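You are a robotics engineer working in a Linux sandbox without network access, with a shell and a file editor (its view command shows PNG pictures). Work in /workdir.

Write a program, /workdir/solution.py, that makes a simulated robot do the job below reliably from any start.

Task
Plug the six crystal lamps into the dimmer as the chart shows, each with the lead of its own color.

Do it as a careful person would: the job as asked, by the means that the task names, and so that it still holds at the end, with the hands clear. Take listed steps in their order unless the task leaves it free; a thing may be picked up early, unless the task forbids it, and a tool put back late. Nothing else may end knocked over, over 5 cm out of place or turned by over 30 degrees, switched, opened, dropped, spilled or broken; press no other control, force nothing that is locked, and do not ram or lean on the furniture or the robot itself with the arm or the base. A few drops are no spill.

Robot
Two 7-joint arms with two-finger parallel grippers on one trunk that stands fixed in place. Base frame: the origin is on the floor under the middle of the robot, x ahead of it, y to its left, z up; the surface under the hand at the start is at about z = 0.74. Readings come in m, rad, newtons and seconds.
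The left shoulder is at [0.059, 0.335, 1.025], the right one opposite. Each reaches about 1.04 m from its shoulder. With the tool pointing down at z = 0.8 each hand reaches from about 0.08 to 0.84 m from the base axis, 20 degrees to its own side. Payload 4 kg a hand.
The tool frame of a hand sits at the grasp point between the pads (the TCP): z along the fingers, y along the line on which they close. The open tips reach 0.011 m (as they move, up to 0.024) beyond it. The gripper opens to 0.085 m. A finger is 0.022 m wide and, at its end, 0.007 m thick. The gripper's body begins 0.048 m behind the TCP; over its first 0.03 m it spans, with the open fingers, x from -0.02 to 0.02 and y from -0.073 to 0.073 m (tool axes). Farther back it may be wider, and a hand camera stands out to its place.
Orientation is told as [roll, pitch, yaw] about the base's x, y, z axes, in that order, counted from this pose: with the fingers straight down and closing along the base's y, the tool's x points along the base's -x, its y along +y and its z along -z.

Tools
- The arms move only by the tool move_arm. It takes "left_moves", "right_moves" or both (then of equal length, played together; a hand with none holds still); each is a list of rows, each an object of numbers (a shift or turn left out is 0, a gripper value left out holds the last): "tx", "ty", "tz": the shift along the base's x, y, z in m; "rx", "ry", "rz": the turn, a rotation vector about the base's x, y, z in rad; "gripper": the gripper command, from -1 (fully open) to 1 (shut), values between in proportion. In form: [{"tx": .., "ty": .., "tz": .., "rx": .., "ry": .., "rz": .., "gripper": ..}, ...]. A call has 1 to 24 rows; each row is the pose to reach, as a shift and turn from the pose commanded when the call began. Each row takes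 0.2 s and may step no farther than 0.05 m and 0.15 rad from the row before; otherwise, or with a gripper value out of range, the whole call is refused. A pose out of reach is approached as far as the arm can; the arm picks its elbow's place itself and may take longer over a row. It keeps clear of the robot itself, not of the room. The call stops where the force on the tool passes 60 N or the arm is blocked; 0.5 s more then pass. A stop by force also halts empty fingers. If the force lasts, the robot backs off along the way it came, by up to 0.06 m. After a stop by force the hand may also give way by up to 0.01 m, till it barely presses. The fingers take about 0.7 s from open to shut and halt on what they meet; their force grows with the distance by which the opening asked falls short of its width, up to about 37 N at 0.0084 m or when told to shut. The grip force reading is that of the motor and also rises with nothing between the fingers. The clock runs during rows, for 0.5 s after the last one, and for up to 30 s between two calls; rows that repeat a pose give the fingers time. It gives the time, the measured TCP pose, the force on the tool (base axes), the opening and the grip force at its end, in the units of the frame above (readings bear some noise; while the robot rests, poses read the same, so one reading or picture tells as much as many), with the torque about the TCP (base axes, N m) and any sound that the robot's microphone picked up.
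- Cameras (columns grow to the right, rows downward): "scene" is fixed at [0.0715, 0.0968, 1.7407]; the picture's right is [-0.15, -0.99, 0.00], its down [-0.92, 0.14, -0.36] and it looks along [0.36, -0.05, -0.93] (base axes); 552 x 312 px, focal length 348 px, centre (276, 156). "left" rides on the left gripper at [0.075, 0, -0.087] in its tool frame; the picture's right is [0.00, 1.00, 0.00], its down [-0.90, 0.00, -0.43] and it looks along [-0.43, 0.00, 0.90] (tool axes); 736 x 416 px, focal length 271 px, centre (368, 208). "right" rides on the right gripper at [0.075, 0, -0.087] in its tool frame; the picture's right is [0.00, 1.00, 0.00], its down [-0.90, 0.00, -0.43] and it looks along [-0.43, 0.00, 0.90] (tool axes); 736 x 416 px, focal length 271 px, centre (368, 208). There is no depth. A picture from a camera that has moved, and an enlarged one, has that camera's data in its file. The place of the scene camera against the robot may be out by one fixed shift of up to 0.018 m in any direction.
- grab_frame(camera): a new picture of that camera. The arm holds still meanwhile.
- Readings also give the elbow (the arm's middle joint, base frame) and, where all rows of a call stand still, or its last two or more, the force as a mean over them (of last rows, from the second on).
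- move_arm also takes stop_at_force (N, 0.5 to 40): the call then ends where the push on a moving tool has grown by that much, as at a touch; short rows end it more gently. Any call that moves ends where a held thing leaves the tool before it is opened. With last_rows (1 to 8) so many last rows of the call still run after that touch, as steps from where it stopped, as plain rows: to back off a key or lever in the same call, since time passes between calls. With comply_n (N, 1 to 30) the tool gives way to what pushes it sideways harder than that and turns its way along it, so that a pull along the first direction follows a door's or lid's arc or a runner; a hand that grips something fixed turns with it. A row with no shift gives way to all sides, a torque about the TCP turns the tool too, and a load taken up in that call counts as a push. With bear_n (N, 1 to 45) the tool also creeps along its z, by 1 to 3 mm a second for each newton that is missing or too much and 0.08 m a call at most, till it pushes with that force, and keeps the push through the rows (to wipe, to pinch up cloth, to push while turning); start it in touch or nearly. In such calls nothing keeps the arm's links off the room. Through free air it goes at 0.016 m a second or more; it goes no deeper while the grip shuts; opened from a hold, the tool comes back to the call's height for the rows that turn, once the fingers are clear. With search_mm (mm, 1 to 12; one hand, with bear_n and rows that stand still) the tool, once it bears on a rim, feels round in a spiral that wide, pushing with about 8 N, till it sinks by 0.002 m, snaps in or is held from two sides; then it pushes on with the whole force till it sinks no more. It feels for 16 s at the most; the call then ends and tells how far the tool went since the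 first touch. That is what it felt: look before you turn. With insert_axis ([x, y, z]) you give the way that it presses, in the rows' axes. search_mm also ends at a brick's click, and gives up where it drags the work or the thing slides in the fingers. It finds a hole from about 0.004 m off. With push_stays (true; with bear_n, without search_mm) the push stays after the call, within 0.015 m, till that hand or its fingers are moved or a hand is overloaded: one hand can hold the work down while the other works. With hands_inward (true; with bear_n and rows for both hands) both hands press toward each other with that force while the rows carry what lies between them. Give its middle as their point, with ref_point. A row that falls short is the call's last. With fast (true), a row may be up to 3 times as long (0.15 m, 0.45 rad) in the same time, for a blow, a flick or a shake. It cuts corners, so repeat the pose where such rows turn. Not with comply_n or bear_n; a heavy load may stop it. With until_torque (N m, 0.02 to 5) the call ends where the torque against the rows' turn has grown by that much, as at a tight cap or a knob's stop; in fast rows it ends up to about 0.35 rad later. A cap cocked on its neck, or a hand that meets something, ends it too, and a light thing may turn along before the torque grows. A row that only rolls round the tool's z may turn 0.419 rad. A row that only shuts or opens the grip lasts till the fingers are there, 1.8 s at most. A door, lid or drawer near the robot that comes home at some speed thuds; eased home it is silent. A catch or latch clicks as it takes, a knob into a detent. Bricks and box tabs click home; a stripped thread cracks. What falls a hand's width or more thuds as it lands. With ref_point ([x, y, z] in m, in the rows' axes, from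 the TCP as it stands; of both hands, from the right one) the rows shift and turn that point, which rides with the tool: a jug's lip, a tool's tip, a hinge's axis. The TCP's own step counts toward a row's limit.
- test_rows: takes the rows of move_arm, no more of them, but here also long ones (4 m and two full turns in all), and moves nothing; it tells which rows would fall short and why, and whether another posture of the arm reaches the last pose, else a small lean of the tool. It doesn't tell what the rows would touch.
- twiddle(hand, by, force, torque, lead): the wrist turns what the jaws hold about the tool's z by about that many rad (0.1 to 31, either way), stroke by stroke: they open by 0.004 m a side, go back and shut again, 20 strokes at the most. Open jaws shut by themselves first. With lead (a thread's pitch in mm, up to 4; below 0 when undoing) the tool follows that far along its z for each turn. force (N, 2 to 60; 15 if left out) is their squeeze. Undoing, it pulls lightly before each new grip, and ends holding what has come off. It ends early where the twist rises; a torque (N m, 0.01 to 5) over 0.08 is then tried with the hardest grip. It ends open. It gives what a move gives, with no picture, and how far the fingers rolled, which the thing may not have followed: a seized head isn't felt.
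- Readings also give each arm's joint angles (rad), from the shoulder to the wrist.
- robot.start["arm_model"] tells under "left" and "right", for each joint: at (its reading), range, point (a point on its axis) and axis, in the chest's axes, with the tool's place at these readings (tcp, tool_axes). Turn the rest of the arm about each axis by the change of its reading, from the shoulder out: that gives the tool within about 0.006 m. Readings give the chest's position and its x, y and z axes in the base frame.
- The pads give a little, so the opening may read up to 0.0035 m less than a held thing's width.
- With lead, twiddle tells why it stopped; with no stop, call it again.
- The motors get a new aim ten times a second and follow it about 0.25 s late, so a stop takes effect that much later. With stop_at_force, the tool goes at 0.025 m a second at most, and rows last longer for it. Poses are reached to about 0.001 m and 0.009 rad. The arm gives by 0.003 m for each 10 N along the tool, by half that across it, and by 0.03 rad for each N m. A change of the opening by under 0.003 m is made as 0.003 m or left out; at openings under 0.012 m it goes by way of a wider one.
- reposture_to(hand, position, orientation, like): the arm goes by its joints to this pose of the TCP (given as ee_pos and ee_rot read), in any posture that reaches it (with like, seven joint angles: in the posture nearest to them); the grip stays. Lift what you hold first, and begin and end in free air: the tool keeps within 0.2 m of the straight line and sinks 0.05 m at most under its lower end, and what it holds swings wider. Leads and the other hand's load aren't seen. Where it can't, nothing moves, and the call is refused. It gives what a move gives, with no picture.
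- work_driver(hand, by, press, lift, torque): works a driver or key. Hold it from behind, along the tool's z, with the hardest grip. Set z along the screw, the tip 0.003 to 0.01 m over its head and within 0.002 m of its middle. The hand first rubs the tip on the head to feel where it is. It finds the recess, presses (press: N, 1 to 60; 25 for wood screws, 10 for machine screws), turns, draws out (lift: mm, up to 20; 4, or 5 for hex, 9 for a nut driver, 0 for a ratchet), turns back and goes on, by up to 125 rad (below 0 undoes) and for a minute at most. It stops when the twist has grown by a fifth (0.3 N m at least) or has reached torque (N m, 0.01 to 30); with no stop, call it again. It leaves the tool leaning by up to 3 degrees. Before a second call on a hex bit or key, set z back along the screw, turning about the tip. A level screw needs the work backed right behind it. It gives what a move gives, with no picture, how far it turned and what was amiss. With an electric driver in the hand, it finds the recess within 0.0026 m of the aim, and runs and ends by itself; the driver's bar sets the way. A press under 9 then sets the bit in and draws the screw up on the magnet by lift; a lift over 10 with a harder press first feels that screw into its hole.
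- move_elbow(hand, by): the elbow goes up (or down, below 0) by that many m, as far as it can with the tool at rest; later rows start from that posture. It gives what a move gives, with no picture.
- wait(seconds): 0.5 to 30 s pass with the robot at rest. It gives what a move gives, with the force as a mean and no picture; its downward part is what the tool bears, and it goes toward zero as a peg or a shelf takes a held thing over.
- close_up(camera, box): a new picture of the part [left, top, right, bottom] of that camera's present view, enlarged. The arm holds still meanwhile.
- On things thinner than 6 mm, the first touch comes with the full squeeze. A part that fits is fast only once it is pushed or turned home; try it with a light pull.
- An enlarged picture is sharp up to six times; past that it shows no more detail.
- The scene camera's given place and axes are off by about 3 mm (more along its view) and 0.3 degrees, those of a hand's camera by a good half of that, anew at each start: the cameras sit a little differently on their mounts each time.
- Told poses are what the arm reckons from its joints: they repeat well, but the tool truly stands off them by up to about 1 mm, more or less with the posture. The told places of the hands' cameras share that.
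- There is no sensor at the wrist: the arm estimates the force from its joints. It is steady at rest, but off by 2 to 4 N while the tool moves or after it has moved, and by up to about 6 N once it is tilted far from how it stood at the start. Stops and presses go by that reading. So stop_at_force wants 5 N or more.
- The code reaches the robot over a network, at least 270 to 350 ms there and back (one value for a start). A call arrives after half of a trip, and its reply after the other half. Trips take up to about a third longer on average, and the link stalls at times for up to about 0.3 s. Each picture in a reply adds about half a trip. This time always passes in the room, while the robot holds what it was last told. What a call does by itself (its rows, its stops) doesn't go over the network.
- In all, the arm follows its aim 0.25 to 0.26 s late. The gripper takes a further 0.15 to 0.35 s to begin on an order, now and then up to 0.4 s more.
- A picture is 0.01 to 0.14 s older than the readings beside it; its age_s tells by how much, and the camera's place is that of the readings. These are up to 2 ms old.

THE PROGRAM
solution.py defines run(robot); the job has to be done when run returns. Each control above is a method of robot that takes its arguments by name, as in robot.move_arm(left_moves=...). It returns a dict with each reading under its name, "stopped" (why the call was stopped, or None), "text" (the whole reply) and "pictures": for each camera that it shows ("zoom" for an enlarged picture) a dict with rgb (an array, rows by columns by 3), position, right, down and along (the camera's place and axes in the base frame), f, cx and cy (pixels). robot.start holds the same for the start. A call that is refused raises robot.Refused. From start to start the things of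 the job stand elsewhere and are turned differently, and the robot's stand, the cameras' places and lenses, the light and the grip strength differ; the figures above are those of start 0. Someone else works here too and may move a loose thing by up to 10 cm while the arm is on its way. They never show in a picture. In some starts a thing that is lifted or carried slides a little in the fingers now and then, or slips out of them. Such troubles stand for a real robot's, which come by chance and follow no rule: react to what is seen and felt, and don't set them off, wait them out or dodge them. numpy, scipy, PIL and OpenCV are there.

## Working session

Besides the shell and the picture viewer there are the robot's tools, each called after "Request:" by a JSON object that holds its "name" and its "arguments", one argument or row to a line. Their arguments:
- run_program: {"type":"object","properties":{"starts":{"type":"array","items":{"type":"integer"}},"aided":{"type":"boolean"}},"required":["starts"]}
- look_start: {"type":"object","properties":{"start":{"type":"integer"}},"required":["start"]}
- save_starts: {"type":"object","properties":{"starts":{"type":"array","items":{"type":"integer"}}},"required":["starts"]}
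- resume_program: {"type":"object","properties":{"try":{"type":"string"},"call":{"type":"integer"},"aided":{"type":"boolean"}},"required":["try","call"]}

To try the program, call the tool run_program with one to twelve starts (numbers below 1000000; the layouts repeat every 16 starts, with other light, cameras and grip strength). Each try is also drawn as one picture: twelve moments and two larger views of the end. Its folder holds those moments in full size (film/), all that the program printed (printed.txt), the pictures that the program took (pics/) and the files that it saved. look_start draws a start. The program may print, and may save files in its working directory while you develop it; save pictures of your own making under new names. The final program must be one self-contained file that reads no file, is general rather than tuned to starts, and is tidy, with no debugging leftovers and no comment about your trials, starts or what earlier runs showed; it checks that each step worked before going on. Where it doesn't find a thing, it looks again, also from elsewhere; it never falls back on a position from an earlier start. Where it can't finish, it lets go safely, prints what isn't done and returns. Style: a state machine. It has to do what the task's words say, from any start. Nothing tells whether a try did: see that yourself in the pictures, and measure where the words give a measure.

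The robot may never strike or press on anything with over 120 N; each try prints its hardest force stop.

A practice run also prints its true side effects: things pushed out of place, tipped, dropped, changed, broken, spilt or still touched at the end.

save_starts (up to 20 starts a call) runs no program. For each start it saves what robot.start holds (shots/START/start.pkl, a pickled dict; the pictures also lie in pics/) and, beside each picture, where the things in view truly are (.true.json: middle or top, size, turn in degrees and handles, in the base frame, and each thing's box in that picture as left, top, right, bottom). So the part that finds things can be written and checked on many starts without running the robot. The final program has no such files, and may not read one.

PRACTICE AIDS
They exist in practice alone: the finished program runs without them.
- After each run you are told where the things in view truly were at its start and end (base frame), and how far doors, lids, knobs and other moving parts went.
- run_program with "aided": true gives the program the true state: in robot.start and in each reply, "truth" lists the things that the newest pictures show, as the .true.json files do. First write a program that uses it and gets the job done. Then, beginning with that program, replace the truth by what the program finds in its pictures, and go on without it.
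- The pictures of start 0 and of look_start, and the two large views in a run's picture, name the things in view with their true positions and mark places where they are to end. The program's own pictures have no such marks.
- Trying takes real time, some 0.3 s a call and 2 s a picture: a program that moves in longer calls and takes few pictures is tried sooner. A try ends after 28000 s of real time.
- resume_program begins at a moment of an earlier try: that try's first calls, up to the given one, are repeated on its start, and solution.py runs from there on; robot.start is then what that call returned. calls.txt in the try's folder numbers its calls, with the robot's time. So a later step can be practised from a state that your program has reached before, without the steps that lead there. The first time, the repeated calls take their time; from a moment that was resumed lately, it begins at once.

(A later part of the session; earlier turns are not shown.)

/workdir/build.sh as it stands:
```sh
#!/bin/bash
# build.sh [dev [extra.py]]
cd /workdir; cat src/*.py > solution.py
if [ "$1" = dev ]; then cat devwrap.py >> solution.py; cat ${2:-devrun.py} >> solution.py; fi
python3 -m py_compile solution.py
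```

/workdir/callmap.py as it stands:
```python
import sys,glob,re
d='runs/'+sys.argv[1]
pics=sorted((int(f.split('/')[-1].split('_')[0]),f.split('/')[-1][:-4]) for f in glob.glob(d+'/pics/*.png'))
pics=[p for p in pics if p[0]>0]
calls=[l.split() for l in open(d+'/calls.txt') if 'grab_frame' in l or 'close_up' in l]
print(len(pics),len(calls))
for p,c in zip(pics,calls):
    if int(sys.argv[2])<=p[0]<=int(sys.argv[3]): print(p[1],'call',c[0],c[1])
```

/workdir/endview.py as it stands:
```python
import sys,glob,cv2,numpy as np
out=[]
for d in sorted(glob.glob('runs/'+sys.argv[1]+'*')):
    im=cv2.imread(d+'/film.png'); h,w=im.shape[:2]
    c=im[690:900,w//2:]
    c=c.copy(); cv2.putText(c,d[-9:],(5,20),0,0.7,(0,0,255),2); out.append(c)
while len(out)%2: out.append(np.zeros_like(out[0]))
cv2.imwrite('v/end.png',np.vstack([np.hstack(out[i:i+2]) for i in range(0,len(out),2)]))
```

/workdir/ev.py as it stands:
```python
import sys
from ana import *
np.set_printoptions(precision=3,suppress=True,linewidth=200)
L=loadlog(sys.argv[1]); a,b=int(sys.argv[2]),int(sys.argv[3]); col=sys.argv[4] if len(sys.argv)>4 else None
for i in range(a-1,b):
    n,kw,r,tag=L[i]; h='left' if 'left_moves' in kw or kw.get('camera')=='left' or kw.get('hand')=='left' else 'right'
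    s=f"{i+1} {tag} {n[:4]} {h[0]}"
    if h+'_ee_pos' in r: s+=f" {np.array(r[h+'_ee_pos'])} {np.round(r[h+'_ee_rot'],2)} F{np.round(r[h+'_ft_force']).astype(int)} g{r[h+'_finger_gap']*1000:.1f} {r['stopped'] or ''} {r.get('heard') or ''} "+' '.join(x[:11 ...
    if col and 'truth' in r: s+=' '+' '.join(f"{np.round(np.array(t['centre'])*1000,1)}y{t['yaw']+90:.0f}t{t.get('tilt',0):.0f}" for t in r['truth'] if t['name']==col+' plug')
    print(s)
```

Request:
{"name": "run_program", "arguments": {
  "starts": [165,181,167,197,183,173],
  "aided": true
}}

```text
start 165: the program ran to its end; ended at 1039 s after 465 calls; force stops 0; side effects: none; picture: runs/040_start165/film.png
truly, at the start (base frame, m): yellow lead middle [0.393, 0.306, 0.743]; yellow plug middle [0.505, 0.343, 0.746], turned -89.0 degrees; yellow plug middle [0.507, 0.275, 0.746], turned -89.0 degrees; purple lead middle [0.318, 0.11, 0.744]; purple plug middle [0.404, 0.192, 0.746], turned -63.0 degrees; purple plug middle [0.434, 0.132, 0.746], turned -65.0 degrees; pink lead middle [0.321, 0.056, 0.744]; pink plug middle [0.439, 0.056, 0.746], turned -105.0 degrees; pink plug middle [0.419, -0.009, 0.746], turned -106.0 degrees; green lead middle [0.386, 0.001, 0.743]; green plug middle [0.494, -0.047, 0.746], turned -97.0 degrees; green plug middle [0.502, 0.02, 0.746], turned -97.0 degrees; white lead middle [0.36, -0.21, 0.743]; white plug middle [0.476, -0.192, 0.746], turned -65.0 degrees; white plug middle [0.447, -0.131, 0.746], turned -65.0 degrees; blue lead middle [0.339, -0.37, 0.743]
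truly, at the end (base frame, m): yellow lead middle [0.456, 0.123, 0.755]; yellow plug middle [0.534, 0.255, 0.77], turned -90.0 degrees; yellow plug middle [0.534, -0.026, 0.77], turned -90.0 degrees; purple lead middle [0.466, 0.191, 0.758]; purple plug middle [0.533, 0.355, 0.769], turned -89.0 degrees; purple plug middle [0.534, 0.073, 0.77], turned -90.0 degrees; pink lead middle [0.445, -0.043, 0.753]; pink plug middle [0.534, 0.04, 0.77], turned -91.0 degrees; pink plug middle [0.533, -0.175, 0.769], turned -90.0 degrees; green lead middle [0.434, 0.048, 0.753]; green plug middle [0.534, -0.059, 0.77], turned -90.0 degrees; green plug middle [0.534, 0.155, 0.77], turned -90.0 degrees; white lead middle [0.45, -0.234, 0.753]; white plug middle [0.534, -0.375, 0.77], turned -91.0 degrees; white plug middle [0.534, -0.093, 0.77], turned -89.0 degrees; blue lead middle [0.449, -0.135, 0.755]

start 181: the program ran to its end; ended at 1507 s after 651 calls; force stops 0; side effects: none; picture: runs/040_start181/film.png
truly, at the start (base frame, m): yellow lead middle [0.393, 0.306, 0.743]; yellow plug middle [0.505, 0.343, 0.746], turned -89.0 degrees; yellow plug middle [0.507, 0.275, 0.746], turned -89.0 degrees; purple lead middle [0.318, 0.11, 0.744]; purple plug middle [0.404, 0.192, 0.746], turned -63.0 degrees; purple plug middle [0.434, 0.132, 0.746], turned -65.0 degrees; pink lead middle [0.321, 0.056, 0.744]; pink plug middle [0.439, 0.056, 0.746], turned -105.0 degrees; pink plug middle [0.419, -0.009, 0.746], turned -106.0 degrees; green lead middle [0.386, 0.001, 0.743]; green plug middle [0.494, -0.047, 0.746], turned -97.0 degrees; green plug middle [0.502, 0.02, 0.746], turned -97.0 degrees; white lead middle [0.36, -0.21, 0.743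]; white plug middle [0.476, -0.192, 0.746], turned -65.0 degrees; white plug middle [0.447, -0.131, 0.746], turned -65.0 degrees; blue lead middle [0.339, -0.37, 0.743]
truly, at the end (base frame, m): yellow lead middle [0.447, 0.118, 0.754]; yellow plug middle [0.533, 0.255, 0.77], turned -90.0 degrees; yellow plug middle [0.533, -0.026, 0.77], turned -91.0 degrees; purple lead middle [0.456, 0.214, 0.753]; purple plug middle [0.534, 0.355, 0.77], turned -90.0 degrees; purple plug middle [0.533, 0.073, 0.769], turned -90.0 degrees; pink lead middle [0.438, -0.07, 0.751]; pink plug middle [0.534, 0.04, 0.77], turned -90.0 degrees; pink plug middle [0.534, -0.175, 0.77], turned -90.0 degrees; green lead middle [0.437, 0.034, 0.749]; green plug middle [0.534, -0.059, 0.77], turned -90.0 degrees; green plug middle [0.533, 0.155, 0.769], turned -90.0 degrees; white lead middle [0.449, -0.232, 0.754]; white plug middle [0.534, -0.375, 0.77], turned -90.0 degrees; white plug middle [0.534, -0.092, 0.77], turned -90.0 degrees; blue lead middle [0.448, -0.134, 0.756]

start 167: the program ran to its end; ended at 1382 s after 595 calls; force stops 0; side effects: none; picture: runs/040_start167/film.png
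truly, at the start (base frame, m): yellow lead middle [0.296, 0.265, 0.743]; yellow plug middle [0.395, 0.33, 0.746], turned -74.0 degrees; yellow plug middle [0.414, 0.265, 0.746], turned -74.0 degrees; purple lead middle [0.278, 0.142, 0.743]; purple plug middle [0.387, 0.185, 0.746], turned -84.0 degrees; purple plug middle [0.393, 0.119, 0.746], turned -89.0 degrees; pink lead middle [0.343, 0.118, 0.743]; pink plug middle [0.46, 0.123, 0.746], turned -104.0 degrees; pink plug middle [0.443, 0.057, 0.746], turned -103.0 degrees; green lead middle [0.349, -0.028, 0.743]; green plug middle [0.458, -0.073, 0.746], turned -96.0 degrees; green plug middle [0.465, -0.005, 0.746], turned -96.0 degrees; white lead middle [0.294, -0.212, 0.743]; white plug middle [0.411, -0.226, 0.746], turned -80.0 degrees; white plug middle [0.399, -0.159, 0.746], turned -80.0 degrees; blue lead middle [0.373, -0.314, 0.743]
truly, at the end (base frame, m): yellow lead middle [0.454, 0.1, 0.755]; yellow plug middle [0.533, 0.255, 0.769], turned -90.0 degrees; yellow plug middle [0.533, -0.026, 0.769], turned -90.0 degrees; purple lead middle [0.45, 0.214, 0.753]; purple plug middle [0.534, 0.073, 0.77], turned -91.0 degrees; pink lead middle [0.434, -0.069, 0.754]; pink plug middle [0.534, 0.04, 0.77], turned -90.0 degrees; pink plug middle [0.533, -0.175, 0.77], turned -90.0 degrees; green lead middle [0.444, 0.018, 0.756]; green plug middle [0.533, -0.059, 0.769], turned -91.0 degrees; green plug middle [0.533, 0.155, 0.769], turned -91.0 degrees; white lead middle [0.45, -0.234, 0.752]; white plug middle [0.534, -0.375, 0.77], turned -91.0 degrees; white plug middle [0.534, -0.092, 0.77], turned -90.0 degrees; blue lead middle [0.48, -0.134, 0.762]; blue plug middle [0.534, -0.275, 0.77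], turned -91.0 degrees

start 197: the program ran to its end; ended at 1265 s after 560 calls; force stops 0; side effects: none; picture: runs/040_start197/film.png
truly, at the start (base frame, m): yellow lead middle [0.393, 0.306, 0.743]; yellow plug middle [0.505, 0.342, 0.746], turned -89.0 degrees; yellow plug middle [0.507, 0.274, 0.746], turned -89.0 degrees; purple lead middle [0.318, 0.11, 0.744]; purple plug middle [0.404, 0.192, 0.746], turned -63.0 degrees; purple plug middle [0.434, 0.132, 0.746], turned -65.0 degrees; pink lead middle [0.321, 0.056, 0.744]; pink plug middle [0.439, 0.056, 0.746], turned -105.0 degrees; pink plug middle [0.419, -0.009, 0.746], turned -106.0 degrees; green lead middle [0.386, 0.001, 0.743]; green plug middle [0.494, -0.048, 0.746], turned -97.0 degrees; green plug middle [0.502, 0.02, 0.746], turned -97.0 degrees; white lead middle [0.359, -0.21, 0.743]; white plug middle [0.476, -0.193, 0.746], turned -65.0 degrees; white plug middle [0.447, -0.131, 0.746], turned -65.0 degrees; blue lead middle [0.339, -0.37, 0.743]
truly, at the end (base frame, m): yellow lead middle [0.45, 0.118, 0.752]; yellow plug middle [0.533, 0.255, 0.77], turned -90.0 degrees; yellow plug middle [0.533, -0.026, 0.77], turned -92.0 degrees; purple lead middle [0.458, 0.209, 0.755]; purple plug middle [0.534, 0.072, 0.77], turned -92.0 degrees; pink lead middle [0.455, -0.029, 0.755]; pink plug middle [0.533, 0.04, 0.769], turned -91.0 degrees; pink plug middle [0.533, -0.175, 0.769], turned -89.0 degrees; green lead middle [0.441, 0.029, 0.751]; green plug middle [0.533, -0.059, 0.77], turned -90.0 degrees; green plug middle [0.533, 0.155, 0.769], turned -90.0 degrees; white lead middle [0.45, -0.232, 0.752]; white plug middle [0.534, -0.375,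 0.77], turned -90.0 degrees; white plug middle [0.534, -0.093, 0.77], turned -90.0 degrees; blue lead middle [0.448, -0.134, 0.755]; blue plug middle [0.534, -0.275, 0.77], turned -90.0 degrees

start 183: the program ran to its end; ended at 1000 s after 436 calls; force stops 0; side effects: none; picture: runs/040_start183/film.png
truly, at the start (base frame, m): yellow lead middle [0.296, 0.265, 0.743]; yellow plug middle [0.395, 0.33, 0.746], turned -74.0 degrees; yellow plug middle [0.414, 0.265, 0.746], turned -74.0 degrees; purple lead middle [0.278, 0.142, 0.743]; purple plug middle [0.387, 0.185, 0.746], turned -84.0 degrees; purple plug middle [0.393, 0.119, 0.746], turned -89.0 degrees; pink lead middle [0.343, 0.118, 0.743]; pink plug middle [0.46, 0.123, 0.746], turned -104.0 degrees; pink plug middle [0.443, 0.057, 0.746], turned -103.0 degrees; green lead middle [0.349, -0.028, 0.743]; green plug middle [0.458, -0.073, 0.746], turned -96.0 degrees; green plug middle [0.465, -0.005, 0.746], turned -96.0 degrees; white lead middle [0.294, -0.212, 0.743]; white plug middle [0.411, -0.226, 0.746], turned -80.0 degrees; white plug middle [0.399, -0.159, 0.746], turned -80.0 degrees; blue lead middle [0.373, -0.314, 0.743]
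truly, at the end (base frame, m): yellow lead middle [0.449, 0.116, 0.755]; yellow plug middle [0.533, 0.255, 0.77], turned -90.0 degrees; yellow plug middle [0.534, -0.026, 0.77], turned -90.0 degrees; purple lead middle [0.456, 0.201, 0.753]; purple plug middle [0.533, 0.355, 0.77], turned -90.0 degrees; purple plug middle [0.534, 0.073, 0.769], turned -90.0 degrees; pink lead middle [0.458, -0.031, 0.757]; pink plug middle [0.534, 0.04, 0.77], turned -91.0 degrees; pink plug middle [0.534, -0.175, 0.77], turned -90.0 degrees; green lead middle [0.434, 0.041, 0.752]; green plug middle [0.533, -0.059, 0.769], turned -90.0 degrees; green plug middle [0.533, 0.155, 0.77], turned -91.0 degrees; white lead middle [0.45, -0.232, 0.753]; white plug middle [0.534, -0.375, 0.77], turned -90.0 degrees; white plug middle [0.534, -0.092, 0.77], turned -90.0 degrees; blue lead middle [0.476, -0.133, 0.763]

start 173: the program ran to its end; ended at 1363 s after 592 calls; force stops 0; side effects: none; picture: runs/040_start173/film.png
truly, at the start (base frame, m): yellow lead middle [0.249, 0.3, 0.74]; yellow plug middle [0.365, 0.319, 0.746], turned -97.0 degrees; yellow plug middle [0.356, 0.252, 0.746], turned -97.0 degrees; purple lead middle [0.249, 0.089, 0.74]; purple plug middle [0.36, 0.129, 0.746], turned -87.0 degrees; purple plug middle [0.364, 0.061, 0.747], turned -87.0 degrees; pink lead middle [0.364, 0.067, 0.743]; pink plug middle [0.45, 0.117, 0.746], turned -57.0 degrees; pink plug middle [0.487, 0.06, 0.746], turned -57.0 degrees; green lead middle [0.341, -0.093, 0.743]; green plug middle [0.451, -0.134, 0.746], turned -93.0 degrees; green plug middle [0.456, -0.066, 0.746], turned -93.0 degrees; white lead middle [0.311, -0.192, 0.743]; white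 plug middle [0.422, -0.232, 0.746], turned -93.0 degrees; white plug middle [0.426, -0.164, 0.746], turned -93.0 degrees; blue lead middle [0.321, -0.376, 0.743]
truly, at the end (base frame, m): yellow lead middle [0.45, 0.103, 0.76]; yellow plug middle [0.533, 0.255, 0.769], turned -90.0 degrees; yellow plug middle [0.534, -0.026, 0.77], turned -90.0 degrees; purple lead middle [0.461, 0.192, 0.759]; purple plug middle [0.533, 0.355, 0.769], turned -90.0 degrees; purple plug middle [0.533, 0.073, 0.769], turned -90.0 degrees; pink lead middle [0.46, -0.028, 0.757]; pink plug middle [0.534, 0.04, 0.77], turned -90.0 degrees; pink plug middle [0.534, -0.175, 0.77], turned -90.0 degrees; green lead middle [0.435, 0.043, 0.756]; green plug middle [0.534, -0.059, 0.77], turned -91.0 degrees; green plug middle [0.533, 0.155, 0.77], turned -90.0 degrees; white lead middle [0.45, -0.233, 0.753]; white plug middle [0.534, -0.375, 0.77], turned -90.0 degrees; white plug middle [0.534, -0.092, 0.77], turned -90.0 degrees; blue lead middle [0.481, -0.133, 0.764]
```

```bash
cd /workdir; rm -rf src_040; cp -r src src_040; python3 tr.py 040_ | cut -c1-300; cat runs/040_*/printed.txt
```

```text
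== runs/040_start165 calls 465 t 1039 done 12 F 0.5468 mid -0.013
150 purple-p L (-0.062,0.100) y1.4 m0.08 ap1 y1.3 m0.06 g@158 13.1 insert@165 [-4.4 0.3 1.6] [-3.7 -0.1 1.9] [-3.5 -0.1 2.2] seat@175 [ 0.7 0.2 -4.7]S
248 purple-l L (-0.128,0.176) y1.1 m0.07 ap1 y1.2 m0.07 TOW@256
284 green-l L (-0.044,0.023) y-0.1 m0.09 ap1 y-0.2 m0.04 TOW@292
321 green-l L (-0.085,0.080) y0.3 m0.15 ap1 y0.3 m0.05 TOW@329
check@357  firm: -1.0 -0.3 0.0 0.1 0.2 0.1 0.6 0.8 1.0 0.8 0.9 0.4
== runs/040_start167 calls 595 t 1382 done 12 F 0.5474 mid -0.010
204 pink-p L (-0.078,0.121) y-0.3 m0.07 ap1 y-0.3 m0.07 TOW@212
263 green-l L (-0.082,-0.005) y-0.1 m0.09 ap1 y-0.1 m0.07 TOW@271
322 pink-l R (-0.035,0.030) y0.3 m0.09 ap1 y0.2 m0.13 TOW@330
337 pink-l R (-0.076,0.019) y0.4 m0.11 ap1 y0.4 m0.08 g@347 13.3 ERR[carry@353: the right arm was stopped] RECOVER@353
357 pink-l R (-0.076,0.003) y0.3 m0.06 ap1 y0.3 m0.06 TOW@365
372 pink-l R (-0.076,-0.005) y0.3 m0.08 ap1 y0.3 m0.13 TOW@380
387 pink-l R (-0.082,-0.014) y0.1 m0.08 ap1 y0.1 m0.19 TOW@395
400 pink-l R (-0.084,-0.023) y0.2 m0.14 ap1 y0.1 m0.07 g@408 13.3 ERR[carry@415: the right arm was stopped] RECOVER@415
419 pink-l R (-0.085,-0.079) y-0.1 m0.07 ap1 y-0.1 m0.07 TOW@427
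434 pink-l R (-0.122,-0.063) y-0.8 m0.07 ap1 y-0.7 m0.07 g@442 13.3 ERR[carry@447: the right arm was stopped] RECOVER@447
451 pink-l R (-0.120,-0.057) y-0.7 m0.07 ap1 y-0.8 m0.09 TOW@459
check@487  firm: -2.2 -2.6 -2.8 -1.9 -1.8 -1.8 -0.6 0.0 0.0 -0.3 0.0 0.0
== runs/040_start173 calls 592 t 1363 done 12 F 0.5469 mid -0.009
63 green-l L (-0.088,-0.066) y-0.6 m0.15 ap1 y-0.5 m0.12 TOW@72
123 white-l R (-0.124,-0.232) y-0.1 m0.09 ap1 y-0.1 m0.06 TOW@131
224 pink-l R (-0.063,0.070) y-0.8 m0.07 ap1 y-0.7 m0.04 TOW@233
282 pink-l R (-0.063,0.070) y-0.8 m0.07 ap1 y-0.7 m0.03 g@291 13.2 ERR[carry@297: the right arm was stopped] RECOVER@297
324 pink-l R (-0.080,0.069) y-0.7 m0.17 ap1 y-0.8 m0.05 TOW@333
337 pink-p L (-0.070,0.114) y-1.7 m0.34 ap2 y-1.5 m0.15 g@353 12.8 ERR[carry@359: the left arm was stopped] RECOVER@359
361 pink-p L (-0.031,0.100) y-1.0 m0.10 ap1 y-1.0 m0.06 TOW@369<pop@374>
check@374 grl:0.59,0
392 green-l L (-0.013,0.152) y-0.3 m0.05 ap1 y-0.2 m0.05 TOW@398
407 green-l L (-0.064,0.142) y0.1 m0.06 ap1 y0.1 m0.12 g@415 13.2 insert@422 [-8.8 0.1 0.9] [-7.8 0.4 1. ] [-3.6 0.6 -3.7] [ 1.8 0.3 -2.7]S
check@483  firm: -0.7 0.0 0.0 0.0 0.4 0.6 0.5 0.5 0.4 0.5 0.5 0.9
== runs/040_start181 calls 651 t 1507 done 12 F 0.5476 mid -0.010
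128 pink-p L (-0.100,0.077) y-0.1 m0.07 ap1 y-0.1 m0.07 TOW@136
143 green-l L (-0.045,0.021) y-0.2 m0.11 ap1 y-0.1 m0.04 TOW@151
158 white-p R (-0.100,-0.130) y0.4 m0.05 ap1 y0.4 m0.04 TOW@166
173 pink-p L (-0.116,0.104) y0.5 m0.06 ap1 y0.5 m0.06 TOW@181
234 yellow-l L (-0.040,0.344) y0.1 m0.11 ap1 y0.0 m0.11 TOW@242
249 pink-p L (-0.113,0.085) y0.2 m0.07 ap1 y0.2 m0.07 TOW@257
328 pink-p L (-0.115,0.088) y0.2 m0.10 ap1 y0.2 m0.11 g@336 STOP TOW@340
347 purple-p L (-0.122,0.111) y1.1 m0.08 ap1 y1.1 m0.06 TOW@355
362 pink-p L (-0.107,0.107) y0.1 m0.14 ap1 y0.1 m0.18 TOW@370
377 pink-p L (-0.102,0.101) y0.6 m0.07 ap1 y0.6 m0.08 TOW@385
392 purple-p L (-0.104,0.111) y1.3 m0.09 ap1 y1.3 m0.09 TOW@400
407 pink-p L (-0.105,0.098) y0.7 m0.06 ap1 y0.8 m0.07 g@415 STOP TOW@419
426 purple-p L (-0.107,0.106) y1.3 m0.08 ap1 y1.3 m0.10 TOW@434
462 pink-p L (-0.089,0.099) y0.3 m0.08 ap1 y0.3 m0.12 TOW@470
477 purple-p L (-0.095,0.121) y1.1 m0.06 ap1 y1.1 m0.04 g@485 13.2 insert@492 [-6.8 -0.1 0.1] [-2.3 -0.3 0.7] [-2.3 -0.3 0.7] seat@502 [ 0.3 -0.1 -2.6]S
509 pink-p L (-0.049,0.108) y0.9 m0.08 ap1 y0.8 m0.08 g@517 12.7 insert@524 [-7.3 -0.5 0.4] [-4.7 -0.3 2. ] [-4.8 -0.3 2.2] seat@534 [-3.8 -0. -5.3] [ 1.1 -0.9 -5.6]S
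check@543  firm: -1.1 -0.8 -0.8 -0.6 -0.4 0.2 -0.6 -0.1 0.0 -0.1 0.0 0.3
== runs/040_start183 calls 436 t 1000 done 12 F 0.5479 mid -0.009
246 pink-l R (-0.061,0.030) y0.3 m0.06 ap1 y0.3 m0.21 TOW@254
check@328  firm: -0.3 -0.4 -0.1 -0.4 -0.3 -0.3 -1.6 -1.7 -1.1 -1.0 -1.0 -0.5
== runs/040_start197 calls 560 t 1265 done 12 F 0.5471 mid -0.011
128 green-p R (-0.052,-0.047) y-0.3 m0.10 ap1 y-0.3 m0.04 g@136 STOP
203 pink-l R (-0.071,-0.041) y-0.5 m0.09 ap1 y-0.5 m0.08 TOW@211
261 purple-l L (-0.134,0.166) y0.8 m0.09 ap1 y0.8 m0.05 TOW@269
276 purple-p L (-0.122,0.087) y1.2 m0.13 ap1 y1.2 m0.06 TOW@284
291 blue-l R (-0.132,-0.253) y-1.2 m0.08 ap1 y-1.3 m0.05 TOW@299
328 purple-p L (-0.092,0.072) y0.7 m0.12 ap1 y0.7 m0.05 g@336 13.3 ERR[carry@343: the plug is lost or its cord is caught] RECOVER@343
369 purple-p L (-0.103,0.069) y0.7 m0.11 ap1 y0.7 m0.08 TOW@377
384 purple-p L (-0.098,0.062) y-0.7 m0.07 ap1 y-0.5 m0.22 g@392 12.9 insert@402 [-6.2 -0.3 2.6] [-6.3 0.3 2.8] [-6.3 -0.1 -0.5] [-6.3 -0.3 0.2] [-6.4 -0.4 4.3] [-6.4 -0.9 4.8] LAY_DOWN@425
check@452  firm: 0.6 0.7 0.4 0.7 0.3 -0.0 -0.0 0.1 0.2 -0.2 0.5 0.4
```

```bash
cd /workdir && grep -n "firm" -A8 tr.py | head -40; python3 ev.py 040_start167 503 535 yellow | cut -c1-175 | sed 's/stopped in row.*asked;.*line//' 
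```

```text
32:        elif s=='firm':
33:            line+=' firm:'
34-            for _,kw,r,_ in calls:
35-                if kw.get('stop_at_force',0)>=14:
36-                    hh='left' if 'left_moves' in kw else 'right'; line+=' %.1f%s%s'%((r[hh+'_ee_pos'][0]-t['F']+0.0394)*1000,'S' if 'snap' in str(r.get('heard')) else '' if r['stopped'] else '~','' if kw['stop_at_force']==20 else '!')
37-        elif s in('plan_grip','carry','finish'): pass
38-        elif s in('find_row','measure_row','read_plan'): line+=f" {s}:{t['n1']-t['n0']}"
39-        else: line+=f" {s.upper()}@{t['n0']}"; odd=True
40-        if heard: line+=heard; odd=True
41-        if t['err']: line+=f" ERR[{s}@{t['n1']}: {t['err']}]"; odd=True
503 check grab r [533. 255. 770.]y1t91 [533. -26. 769.]y-1t93
504 check move r [ 0.517 -0.059  0.961] [-0.  -0.3  0. ] F[ 1 -1  2] g85.2    [533. 255. 770.]y1t91 [533. -26. 769.]y-1t93
505 check move r [ 0.467 -0.3    1.04 ] [0.01 0.2  0.  ] F[-1  0  2] g23.7    [533. 255. 770.]y1t91 [533. -26. 769.]y-1t93
506 firm move l [0.485 0.354 0.889] [ 0.01 -0.09  0.  ] F[1 1 0] g23.1    [533. 255. 770.]y1t91 [533. -26. 769.]y-1t93
507 firm move l [0.499 0.355 0.827] [-0.01 -0.1  -0.  ] F[0 1 0] g23.1    [533. 255. 770.]y1t91 [533. -26. 769.]y-1t93
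508 firm move l [0.501 0.354 0.792] [ 0.   -0.09 -0.  ] F[ 0 -1  1] g23.1    [533. 255. 770.]y1t91 [533. -26. 769.]y-1t93
509 firm move l [0.501 0.354 0.792] [ 0.   -0.09 -0.  ] F[ 1 -1  0] g6.8    [533. 255. 770.]y1t91 [533. -26. 769.]y-1t93
510 firm move l [0.506 0.354 0.792] [-0.   -0.08  0.  ] F[-2 -1  0] g7.5 stopped in row 10 (left hand): the force on the tool changed by as much as was asked; the commanded po
511 firm move l [0.503 0.354 0.793] [-0.  -0.1  0. ] F[ 1  0 -1] g6.8    [533. 255. 770.]y1t91 [533. -26. 769.]y-1t93
512 firm move l [0.503 0.354 0.793] [-0.  -0.1  0. ] F[ 1  0 -1] g24.1    [533. 255. 770.]y1t91 [533. -26. 769.]y-1t93
513 firm move l [0.503 0.355 0.828] [-0.  -0.1  0. ] F[ 1  1 -3] g24.1    [533. 255. 770.]y1t91 [533. -26. 769.]y-1t93
514 firm move l [0.5   0.255 0.827] [ 0.   -0.09 -0.01] F[-1  2 -1] g24.1    [533. 255. 770.]y1t91 [533. -26. 769.]y-1t93
515 firm move l [0.499 0.255 0.792] [-0.   -0.09  0.  ] F[0 1 1] g24.1    [533. 255. 770.]y1t91 [533. -26. 769.]y-1t93
516 firm move l [0.499 0.255 0.792] [-0.   -0.09  0.  ] F[0 0 1] g8.1    [533. 256. 769.]y-2t92 [533. -26. 769.]y-1t93
517 firm move l [0.505 0.254 0.791] [-0.   -0.08  0.  ] F[-2  0  0] g8.1 stopped in row 10 (left hand): the force on the tool changed by as much as was asked; the commanded po
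518 firm move l [0.503 0.255 0.793] [-0.  -0.1  0. ] F[ 1  0 -1] g8.1    [533. 255. 769.]y0t94 [533. -26. 769.]y-1t93
519 firm move l [0.503 0.254 0.792] [-0.   -0.09  0.  ] F[ 1  0 -1] g24.1    [533. 255. 769.]y0t94 [533. -26. 769.]y-1t93
520 firm move l [0.503 0.254 0.828] [-0.   -0.09  0.  ] F[ 0  0 -2] g23.7    [533. 255. 769.]y0t94 [533. -26. 769.]y-1t93
521 firm move l [0.499 0.155 0.827] [-0.   -0.09  0.  ] F[0 1 0] g23.7    [533. 255. 769.]y0t94 [533. -26. 769.]y-1t93
522 firm move l [0.5   0.156 0.792] [-0.   -0.09 -0.01] F[1 0 1] g23.7    [533. 255. 769.]y0t94 [533. -26. 769.]y-1t93
523 firm move l [0.5   0.156 0.792] [-0.   -0.09 -0.01] F[ 0 -2  0] g7.5    [533. 255. 769.]y0t94 [533. -26. 769.]y-1t93
524 firm move l [0.505 0.156 0.792] [-0.   -0.08 -0.01] F[-2 -2  0] g8.1 stopped in row 10 (left hand): the force on the tool changed by as much as was asked; the commanded po
525 firm move l [0.503 0.156 0.792] [ 0.   -0.09 -0.01] F[2 0 0] g7.5    [533. 255. 769.]y0t94 [533. -26. 769.]y-1t93
526 firm move l [0.503 0.156 0.792] [ 0.   -0.1  -0.01] F[ 1  0 -1] g23.7    [533. 255. 769.]y0t94 [533. -26. 769.]y-1t93
527 firm move l [0.503 0.155 0.827] [ 0.   -0.1  -0.01] F[ 0  0 -2] g23.7    [533. 255. 769.]y0t94 [533. -26. 769.]y-1t93
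528 firm move l [0.499 0.073 0.827] [ 0.   -0.09  0.  ] F[-1  2 -2] g23.7    [533. 255. 769.]y0t94 [533. -26. 769.]y-1t93
529 firm move l [0.5   0.074 0.792] [ 0.   -0.09  0.  ] F[-1  0  1] g23.7    [533. 255. 769.]y0t94 [533. -26. 769.]y-1t93
530 firm move l [0.5   0.074 0.792] [ 0.   -0.09 -0.  ] F[-1  0  1] g7.2    [533. 255. 769.]y0t94 [533. -26. 769.]y-1t93
531 firm move l [0.506 0.074 0.792] [-0.   -0.08 -0.01] F[-3 -1  0] g7.5 stopped in row 10 (left hand): the force on the tool changed by as much as was asked; the commanded po
532 firm move l [0.504 0.075 0.793] [-0.   -0.09 -0.  ] F[ 1 -2 -1] g7.5    [533. 255. 769.]y0t93 [533. -26. 769.]y-1t93
533 firm move l [0.504 0.075 0.793] [-0.   -0.09 -0.  ] F[ 0 -1 -1] g23.7    [533. 255. 769.]y0t93 [533. -26. 769.]y-1t93
534 firm move l [0.504 0.074 0.828] [-0.   -0.09 -0.  ] F[-1  0 -2] g23.7    [533. 255. 769.]y0t93 [533. -26. 769.]y-1t93
535 firm move l [0.5   0.04  0.827] [-0.   -0.09 -0.  ] F[ 0  2 -1] g23.7    [533. 255. 769.]y0t93 [533. -26. 769.]y-1t93
```

```bash
cd /workdir && ./build.sh && cp solution.py final_b.py && wc -l solution.py && awk 'length>120 {print FILENAME": "FNR}' solution.py; grep -nE "truth|open\(|pickle|start [0-9]|trial|debug|TODO|print\(" solution.py; tail -5 solution.py; md5sum solution.py
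```

```text
1211 solution.py
1205:            print("Nothing is plugged in: the sockets or the chart could not be made out.")
1207:            print(f"Not done: the {colour} lead isn't in its {place}.")
            print(f"Not done: the {colour} lead isn't in its {place}.")


def run(robot):
    Job(robot).run()
c93d83e6426e74eefd500593daea03ca  solution.py
```

Request:
{"name": "run_program", "arguments": {
  "starts": [1024,1025,1026,1027,1028,1029,1030,1031],
  "aided": false
}}

```text
start 1024: the program ran to its end; ended at 1046 s after 451 calls; force stops 0; side effects: none; picture: runs/041_start1024/film.png
truly, at the start (base frame, m): yellow lead middle [0.375, 0.312, 0.743]; yellow plug middle [0.468, 0.383, 0.746], turned -69.0 degrees; yellow plug middle [0.492, 0.32, 0.746], turned -69.0 degrees; purple lead middle [0.259, 0.116, 0.741]; purple plug middle [0.377, 0.117, 0.747], turned -106.0 degrees; purple plug middle [0.358, 0.052, 0.746], turned -106.0 degrees; pink lead middle [0.365, 0.099, 0.743]; pink plug middle [0.483, 0.097, 0.746], turned -107.0 degrees; pink plug middle [0.462, 0.032, 0.746], turned -108.0 degrees; green lead middle [0.37, -0.08, 0.743]; green plug middle [0.474, -0.135, 0.746], turned -101.0 degrees; green plug middle [0.488, -0.068, 0.746], turned -101.0 degrees; white lead middle [0.273, -0.199, 0.742]; white plug middle [0.39, -0.203, 0.746], turned -75.0 degrees; white plug middle [0.373, -0.138, 0.746], turned -75.0 degrees; blue lead middle [0.377, -0.352, 0.743]
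truly, at the end (base frame, m): yellow lead middle [0.486, 0.11, 0.764]; yellow plug middle [0.533, 0.255, 0.769], turned -89.0 degrees; yellow plug middle [0.534, -0.026, 0.77], turned -90.0 degrees; purple lead middle [0.451, 0.211, 0.754]; purple plug middle [0.534, 0.355, 0.77], turned -90.0 degrees; purple plug middle [0.533, 0.072, 0.77], turned -87.0 degrees; pink lead middle [0.436, -0.054, 0.753]; pink plug middle [0.534, 0.039, 0.77], turned -90.0 degrees; pink plug middle [0.534, -0.175, 0.769], turned -90.0 degrees; green lead middle [0.434, 0.049, 0.753]; green plug middle [0.534, -0.06, 0.77], turned -90.0 degrees; green plug middle [0.534, 0.155, 0.77], turned -90.0 degrees; white lead middle [0.449, -0.234, 0.754]; white plug middle [0.534, -0.375, 0.77], turned -90.0 degrees; white plug middle [0.534, -0.093, 0.77], turned -89.0 degrees; blue lead middle [0.449, -0.135, 0.754]

start 1025: the program ran to its end; ended at 1098 s after 492 calls; force stops 0; side effects: none; picture: runs/041_start1025/film.png
truly, at the start (base frame, m): yellow lead middle [0.332, 0.317, 0.743]; yellow plug middle [0.45, 0.308, 0.746], turned -111.0 degrees; yellow plug middle [0.425, 0.244, 0.746], turned -111.0 degrees; purple lead middle [0.286, 0.19, 0.743]; purple plug middle [0.403, 0.178, 0.746], turned -112.0 degrees; purple plug middle [0.377, 0.115, 0.746], turned -112.0 degrees; pink lead middle [0.265, -0.059, 0.744]; pink plug middle [0.383, -0.057, 0.746], turned -105.0 degrees; pink plug middle [0.363, -0.127, 0.747], turned -107.0 degrees; green lead middle [0.333, -0.134, 0.743]; green plug middle [0.446, -0.18, 0.746], turned -96.0 degrees; green plug middle [0.443, -0.111, 0.746], turned -104.0 degrees; white lead middle [0.295, -0.285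, 0.743]; white plug middle [0.409, -0.315, 0.746], turned -88.0 degrees; white plug middle [0.407, -0.247, 0.746], turned -88.0 degrees; blue lead middle [0.302, -0.442, 0.743]
truly, at the end (base frame, m): yellow lead middle [0.399, 0.07, 0.758]; yellow plug middle [0.483, 0.205, 0.77], turned -89.0 degrees; yellow plug middle [0.483, -0.076, 0.769], turned -90.0 degrees; purple lead middle [0.399, 0.165, 0.753]; purple plug middle [0.483, 0.305, 0.77], turned -89.0 degrees; purple plug middle [0.484, 0.023, 0.77], turned -90.0 degrees; pink lead middle [0.392, -0.097, 0.754]; pink plug middle [0.484, -0.01, 0.769], turned -90.0 degrees; pink plug middle [0.484, -0.225, 0.77], turned -90.0 degrees; green lead middle [0.393, -0.029, 0.755]; green plug middle [0.484, -0.109, 0.77], turned -90.0 degrees; green plug middle [0.484, 0.105, 0.77], turned -89.0 degrees; white lead middle [0.4, -0.282, 0.753]; white plug middle [0.484, -0.425, 0.77], turned -90.0 degrees; white plug middle [0.484, -0.142, 0.77], turned -90.0 degrees; blue lead middle [0.399, -0.184, 0.758]

start 1026: the program ran to its end; ended at 1003 s after 458 calls; force stops 0; side effects: none; picture: runs/041_start1026/film.png
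truly, at the start (base frame, m): yellow lead middle [0.358, 0.316, 0.743]; yellow plug middle [0.469, 0.276, 0.746], turned -127.0 degrees; yellow plug middle [0.428, 0.221, 0.746], turned -127.0 degrees; purple lead middle [0.363, 0.054, 0.744]; purple plug middle [0.445, 0.139, 0.746], turned -61.0 degrees; purple plug middle [0.478, 0.079, 0.746], turned -61.0 degrees; pink lead middle [0.331, -0.016, 0.743]; pink plug middle [0.437, 0.035, 0.746], turned -82.0 degrees; pink plug middle [0.448, -0.032, 0.746], turned -81.0 degrees; green lead middle [0.327, -0.151, 0.743]; green plug middle [0.445, -0.148, 0.746], turned -72.0 degrees; green plug middle [0.424, -0.084, 0.746], turned -72.0 degrees; white lead middle [0.315, -0.218, 0.744]; white plug middle [0.428, -0.253, 0.746], turned -92.0 degrees; white plug middle [0.429, -0.185, 0.746], turned -89.0 degrees; blue lead middle [0.293, -0.377, 0.743]
truly, at the end (base frame, m): yellow lead middle [0.449, 0.064, 0.754]; yellow plug middle [0.534, 0.205, 0.77], turned -90.0 degrees; yellow plug middle [0.534, -0.077, 0.77], turned -89.0 degrees; purple lead middle [0.467, 0.142, 0.757]; purple plug middle [0.533, 0.305, 0.769], turned -89.0 degrees; purple plug middle [0.534, 0.022, 0.77], turned -90.0 degrees; pink lead middle [0.446, -0.092, 0.754]; pink plug middle [0.534, -0.01, 0.77], turned -91.0 degrees; pink plug middle [0.534, -0.225, 0.77], turned -90.0 degrees; green lead middle [0.434, -0.006, 0.753]; green plug middle [0.534, -0.109, 0.769], turned -90.0 degrees; green plug middle [0.533, 0.105, 0.769], turned -90.0 degrees; white lead middle [0.45, -0.283, 0.752]; white plug middle [0.533, -0.425, 0.769], turned -90.0 degrees; white plug middle [0.534, -0.143, 0.77], turned -90.0 degrees; blue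 lead middle [0.448, -0.183, 0.756]

start 1027: the program ran to its end; ended at 954 s after 429 calls; force stops 0; side effects: none; picture: runs/041_start1027/film.png
truly, at the start (base frame, m): yellow lead middle [0.292, 0.396, 0.743]; yellow plug middle [0.41, 0.4, 0.746], turned -105.0 degrees; yellow plug middle [0.393, 0.334, 0.746], turned -105.0 degrees; purple lead middle [0.262, 0.262, 0.743]; purple plug middle [0.378, 0.284, 0.746], turned -96.0 degrees; purple plug middle [0.371, 0.216, 0.746], turned -96.0 degrees; pink lead middle [0.333, 0.175, 0.743]; pink plug middle [0.451, 0.179, 0.746], turned -105.0 degrees; pink plug middle [0.433, 0.113, 0.746], turned -105.0 degrees; green lead middle [0.288, -0.042, 0.743]; green plug middle [0.4, -0.078, 0.746], turned -91.0 degrees; green plug middle [0.401, -0.01, 0.746], turned -91.0 degrees; white lead middle [0.301, -0.119, 0.743]; white plug middle [0.401, -0.168, 0.746], turned -103.0 degrees; white plug middle [0.422, -0.112, 0.746], turned -91.0 degrees; blue lead middle [0.313, -0.225, 0.743]
truly, at the end (base frame, m): yellow lead middle [0.398, 0.164, 0.757]; yellow plug middle [0.484, 0.305, 0.77], turned -90.0 degrees; yellow plug middle [0.484, 0.024, 0.77], turned -90.0 degrees; purple lead middle [0.399, 0.262, 0.754]; purple plug middle [0.484, 0.123, 0.77], turned -90.0 degrees; pink lead middle [0.384, -0.014, 0.753]; pink plug middle [0.484, 0.09, 0.77], turned -90.0 degrees; pink plug middle [0.484, -0.125, 0.77], turned -90.0 degrees; green lead middle [0.383, 0.097, 0.751]; green plug middle [0.482, -0.009, 0.769], turned -91.0 degrees; green plug middle [0.484, 0.205, 0.77], turned -90.0 degrees; white lead middle [0.399, -0.184, 0.753]; white plug middle [0.484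, -0.324, 0.77], turned -91.0 degrees; white plug middle [0.484, -0.042, 0.77], turned -90.0 degrees; blue lead middle [0.4, -0.086, 0.754]; blue plug middle [0.484, -0.225, 0.77], turned -90.0 degrees

start 1028: the program ran to its end; ended at 1082 s after 490 calls; force stops 0; side effects: none; picture: runs/041_start1028/film.png
truly, at the start (base frame, m): yellow lead middle [0.285, 0.327, 0.743]; yellow plug middle [0.403, 0.335, 0.746], turned -103.0 degrees; yellow plug middle [0.388, 0.269, 0.746], turned -103.0 degrees; purple lead middle [0.374, 0.209, 0.743]; purple plug middle [0.48, 0.26, 0.746], turned -81.0 degrees; purple plug middle [0.491, 0.193, 0.746], turned -81.0 degrees; pink lead middle [0.39, -0.002, 0.743]; pink plug middle [0.468, 0.087, 0.746], turned -58.0 degrees; pink plug middle [0.504, 0.029, 0.746], turned -58.0 degrees; green lead middle [0.365, -0.13, 0.743]; green plug middle [0.481, -0.113, 0.746], turned -65.0 degrees; green plug middle [0.453, -0.051, 0.746], turned -65.0 degrees; white lead middle [0.361, -0.187, 0.744]; white plug middle [0.476, -0.219, 0.746], turned -87.0 degrees; white plug middle [0.473, -0.151, 0.747], turned -89.0 degrees; blue lead middle [0.333, -0.329, 0.743]
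truly, at the end (base frame, m): yellow lead middle [0.449, 0.114, 0.756]; yellow plug middle [0.533, 0.255, 0.77], turned -90.0 degrees; yellow plug middle [0.534, -0.026, 0.769], turned -90.0 degrees; purple lead middle [0.45, 0.215, 0.754]; purple plug middle [0.534, 0.073, 0.77], turned -90.0 degrees; pink lead middle [0.436, -0.061, 0.751]; pink plug middle [0.534, 0.04, 0.77], turned -90.0 degrees; pink plug middle [0.534, -0.175, 0.769], turned -90.0 degrees; green lead middle [0.434, 0.048, 0.752]; green plug middle [0.534, -0.059, 0.77], turned -91.0 degrees; green plug middle [0.533, 0.155, 0.769], turned -90.0 degrees; white lead middle [0.45, -0.233, 0.753]; white plug middle [0.534, -0.375, 0.77], turned -90.0 degrees; white plug middle [0.534, -0.092, 0.77], turned -90.0 degrees; blue lead middle [0.455, -0.152, 0.758]; blue plug middle [0.534, -0.275, 0.77], turned -90.0 degrees

start 1029: the program ran to its end; ended at 1009 s after 460 calls; force stops 0; side effects: none; picture: runs/041_start1029/film.png
truly, at the start (base frame, m): yellow lead middle [0.393, 0.306, 0.743]; yellow plug middle [0.505, 0.343, 0.746], turned -89.0 degrees; yellow plug middle [0.507, 0.275, 0.746], turned -89.0 degrees; purple lead middle [0.318, 0.11, 0.744]; purple plug middle [0.404, 0.192, 0.746], turned -63.0 degrees; purple plug middle [0.434, 0.132, 0.746], turned -65.0 degrees; pink lead middle [0.321, 0.056, 0.744]; pink plug middle [0.439, 0.056, 0.746], turned -105.0 degrees; pink plug middle [0.419, -0.009, 0.746], turned -106.0 degrees; green lead middle [0.386, 0.001, 0.743]; green plug middle [0.494, -0.047, 0.746], turned -97.0 degrees; green plug middle [0.502, 0.02, 0.746], turned -97.0 degrees; white lead middle [0.36, -0.21, 0.743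]; white plug middle [0.476, -0.192, 0.746], turned -65.0 degrees; white plug middle [0.447, -0.131, 0.746], turned -65.0 degrees; blue lead middle [0.339, -0.37, 0.743]
truly, at the end (base frame, m): yellow lead middle [0.449, 0.113, 0.756]; yellow plug middle [0.534, 0.255, 0.77], turned -90.0 degrees; yellow plug middle [0.534, -0.026, 0.77], turned -90.0 degrees; purple lead middle [0.45, 0.211, 0.752]; purple plug middle [0.534, 0.073, 0.77], turned -90.0 degrees; pink lead middle [0.434, -0.069, 0.754]; pink plug middle [0.534, 0.039, 0.77], turned -89.0 degrees; pink plug middle [0.534, -0.175, 0.77], turned -89.0 degrees; green lead middle [0.435, 0.051, 0.751]; green plug middle [0.534, -0.059, 0.77], turned -90.0 degrees; green plug middle [0.534, 0.155, 0.77], turned -90.0 degrees; white lead middle [0.45, -0.234, 0.753]; white plug middle [0.534, -0.375, 0.77], turned -90.0 degrees; white plug middle [0.534, -0.092, 0.77], turned -90.0 degrees; blue lead middle [0.453, -0.15, 0.758]; blue plug middle [0.534, -0.275, 0.77], turned -89.0 degrees

start 1030: the program ran to its end; ended at 1022 s after 448 calls; force stops 0; side effects: none; picture: runs/041_start1030/film.png
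truly, at the start (base frame, m): yellow lead middle [0.356, 0.232, 0.743]; yellow plug middle [0.431, 0.323, 0.746], turned -56.0 degrees; yellow plug middle [0.469, 0.266, 0.746], turned -58.0 degrees; purple lead middle [0.348, 0.161, 0.745]; purple plug middle [0.456, 0.21, 0.746], turned -82.0 degrees; purple plug middle [0.463, 0.142, 0.747], turned -80.0 degrees; pink lead middle [0.388, 0.081, 0.744]; pink plug middle [0.504, 0.062, 0.746], turned -117.0 degrees; pink plug middle [0.474, 0.001, 0.746], turned -117.0 degrees; green lead middle [0.382, -0.123, 0.743]; green plug middle [0.489, -0.173, 0.746], turned -98.0 degrees; green plug middle [0.499, -0.106, 0.746], turned -98.0 degrees; white lead middle [0.265, -0.119, 0.742]; white plug middle [0.357, -0.192, 0.746], turned -111.0 degrees; white plug middle [0.382, -0.128, 0.747], turned -111.0 degrees; blue lead middle [0.334, -0.442, 0.743]
truly, at the end (base frame, m): yellow lead middle [0.449, 0.064, 0.755]; yellow plug middle [0.534, 0.205, 0.77], turned -90.0 degrees; yellow plug middle [0.533, -0.076, 0.769], turned -90.0 degrees; purple lead middle [0.465, 0.146, 0.752]; purple plug middle [0.533, 0.305, 0.77], turned -90.0 degrees; purple plug middle [0.534, 0.023, 0.77], turned -91.0 degrees; pink lead middle [0.449, -0.089, 0.753]; pink plug middle [0.534, -0.01, 0.77], turned -90.0 degrees; pink plug middle [0.534, -0.225, 0.77], turned -90.0 degrees; green lead middle [0.435, -0.008, 0.752]; green plug middle [0.533, -0.109, 0.77], turned -90.0 degrees; green plug middle [0.533, 0.105, 0.77], turned -90.0 degrees; white lead middle [0.449, -0.283, 0.754]; white plug middle [0.534, -0.425, 0.77], turned -90.0 degrees; white plug middle [0.534, -0.142, 0.77], turned -90.0 degrees; blue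 lead middle [0.449, -0.184, 0.753]

start 1031: the program ran to its end; ended at 1022 s after 450 calls; force stops 0; side effects: none; picture: runs/041_start1031/film.png
truly, at the start (base frame, m): yellow lead middle [0.296, 0.265, 0.743]; yellow plug middle [0.395, 0.33, 0.746], turned -74.0 degrees; yellow plug middle [0.414, 0.265, 0.746], turned -74.0 degrees; purple lead middle [0.278, 0.142, 0.743]; purple plug middle [0.387, 0.185, 0.746], turned -84.0 degrees; purple plug middle [0.393, 0.119, 0.746], turned -89.0 degrees; pink lead middle [0.343, 0.118, 0.743]; pink plug middle [0.46, 0.123, 0.746], turned -104.0 degrees; pink plug middle [0.443, 0.057, 0.746], turned -103.0 degrees; green lead middle [0.349, -0.028, 0.743]; green plug middle [0.458, -0.073, 0.746], turned -96.0 degrees; green plug middle [0.465, -0.005, 0.746], turned -96.0 degrees; white lead middle [0.294, -0.212, 0.743]; white plug middle [0.411, -0.226, 0.746], turned -80.0 degrees; white plug middle [0.399, -0.159, 0.746], turned -80.0 degrees; blue lead middle [0.373, -0.314, 0.743]
truly, at the end (base frame, m): yellow lead middle [0.449, 0.113, 0.757]; yellow plug middle [0.534, 0.255, 0.77], turned -90.0 degrees; yellow plug middle [0.534, -0.026, 0.77], turned -91.0 degrees; purple lead middle [0.45, 0.213, 0.753]; purple plug middle [0.534, 0.073, 0.77], turned -90.0 degrees; pink lead middle [0.434, -0.068, 0.751]; pink plug middle [0.533, 0.04, 0.769], turned -89.0 degrees; pink plug middle [0.534, -0.175, 0.77], turned -90.0 degrees; green lead middle [0.434, 0.044, 0.753]; green plug middle [0.534, -0.059, 0.77], turned -90.0 degrees; green plug middle [0.534, 0.155, 0.77], turned -90.0 degrees; white lead middle [0.45, -0.232, 0.753]; white plug middle [0.534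, -0.375, 0.77], turned -91.0 degrees; white plug middle [0.534, -0.092, 0.77], turned -90.0 degrees; blue lead middle [0.449, -0.134, 0.757]; blue plug middle [0.534, -0.275, 0.77], turned -90.0 degrees
```

```bash
cd /workdir; for d in runs/041_*; do echo "$d: printed=[$(cat $d/printed.txt)]"; done; python3 endview.py 041_; python3 callmap.py 041_start1027 280 600; ./build.sh dev
```

```text
runs/041_start1024: printed=[]
runs/041_start1025: printed=[]
runs/041_start1026: printed=[]
runs/041_start1027: printed=[]
runs/041_start1028: printed=[]
runs/041_start1029: printed=[]
runs/041_start1030: printed=[]
runs/041_start1031: printed=[]
61 61
281_left call 239 528.0
282_right call 240 528.6
286_left call 244 534.7
304_left call 261 575.4
305_right call 262 576.1
307_left call 264 579.6
326_left call 281 629.6
327_right call 282 630.3
331_left call 286 637.4
348_left call 302 672.4
349_right call 303 673.0
353_left call 307 678.5
373_left call 325 723.8
375_left call 327 725.8
377_left call 329 727.9
381_right call 333 737.3
383_right call 335 739.2
385_right call 337 741.5
```

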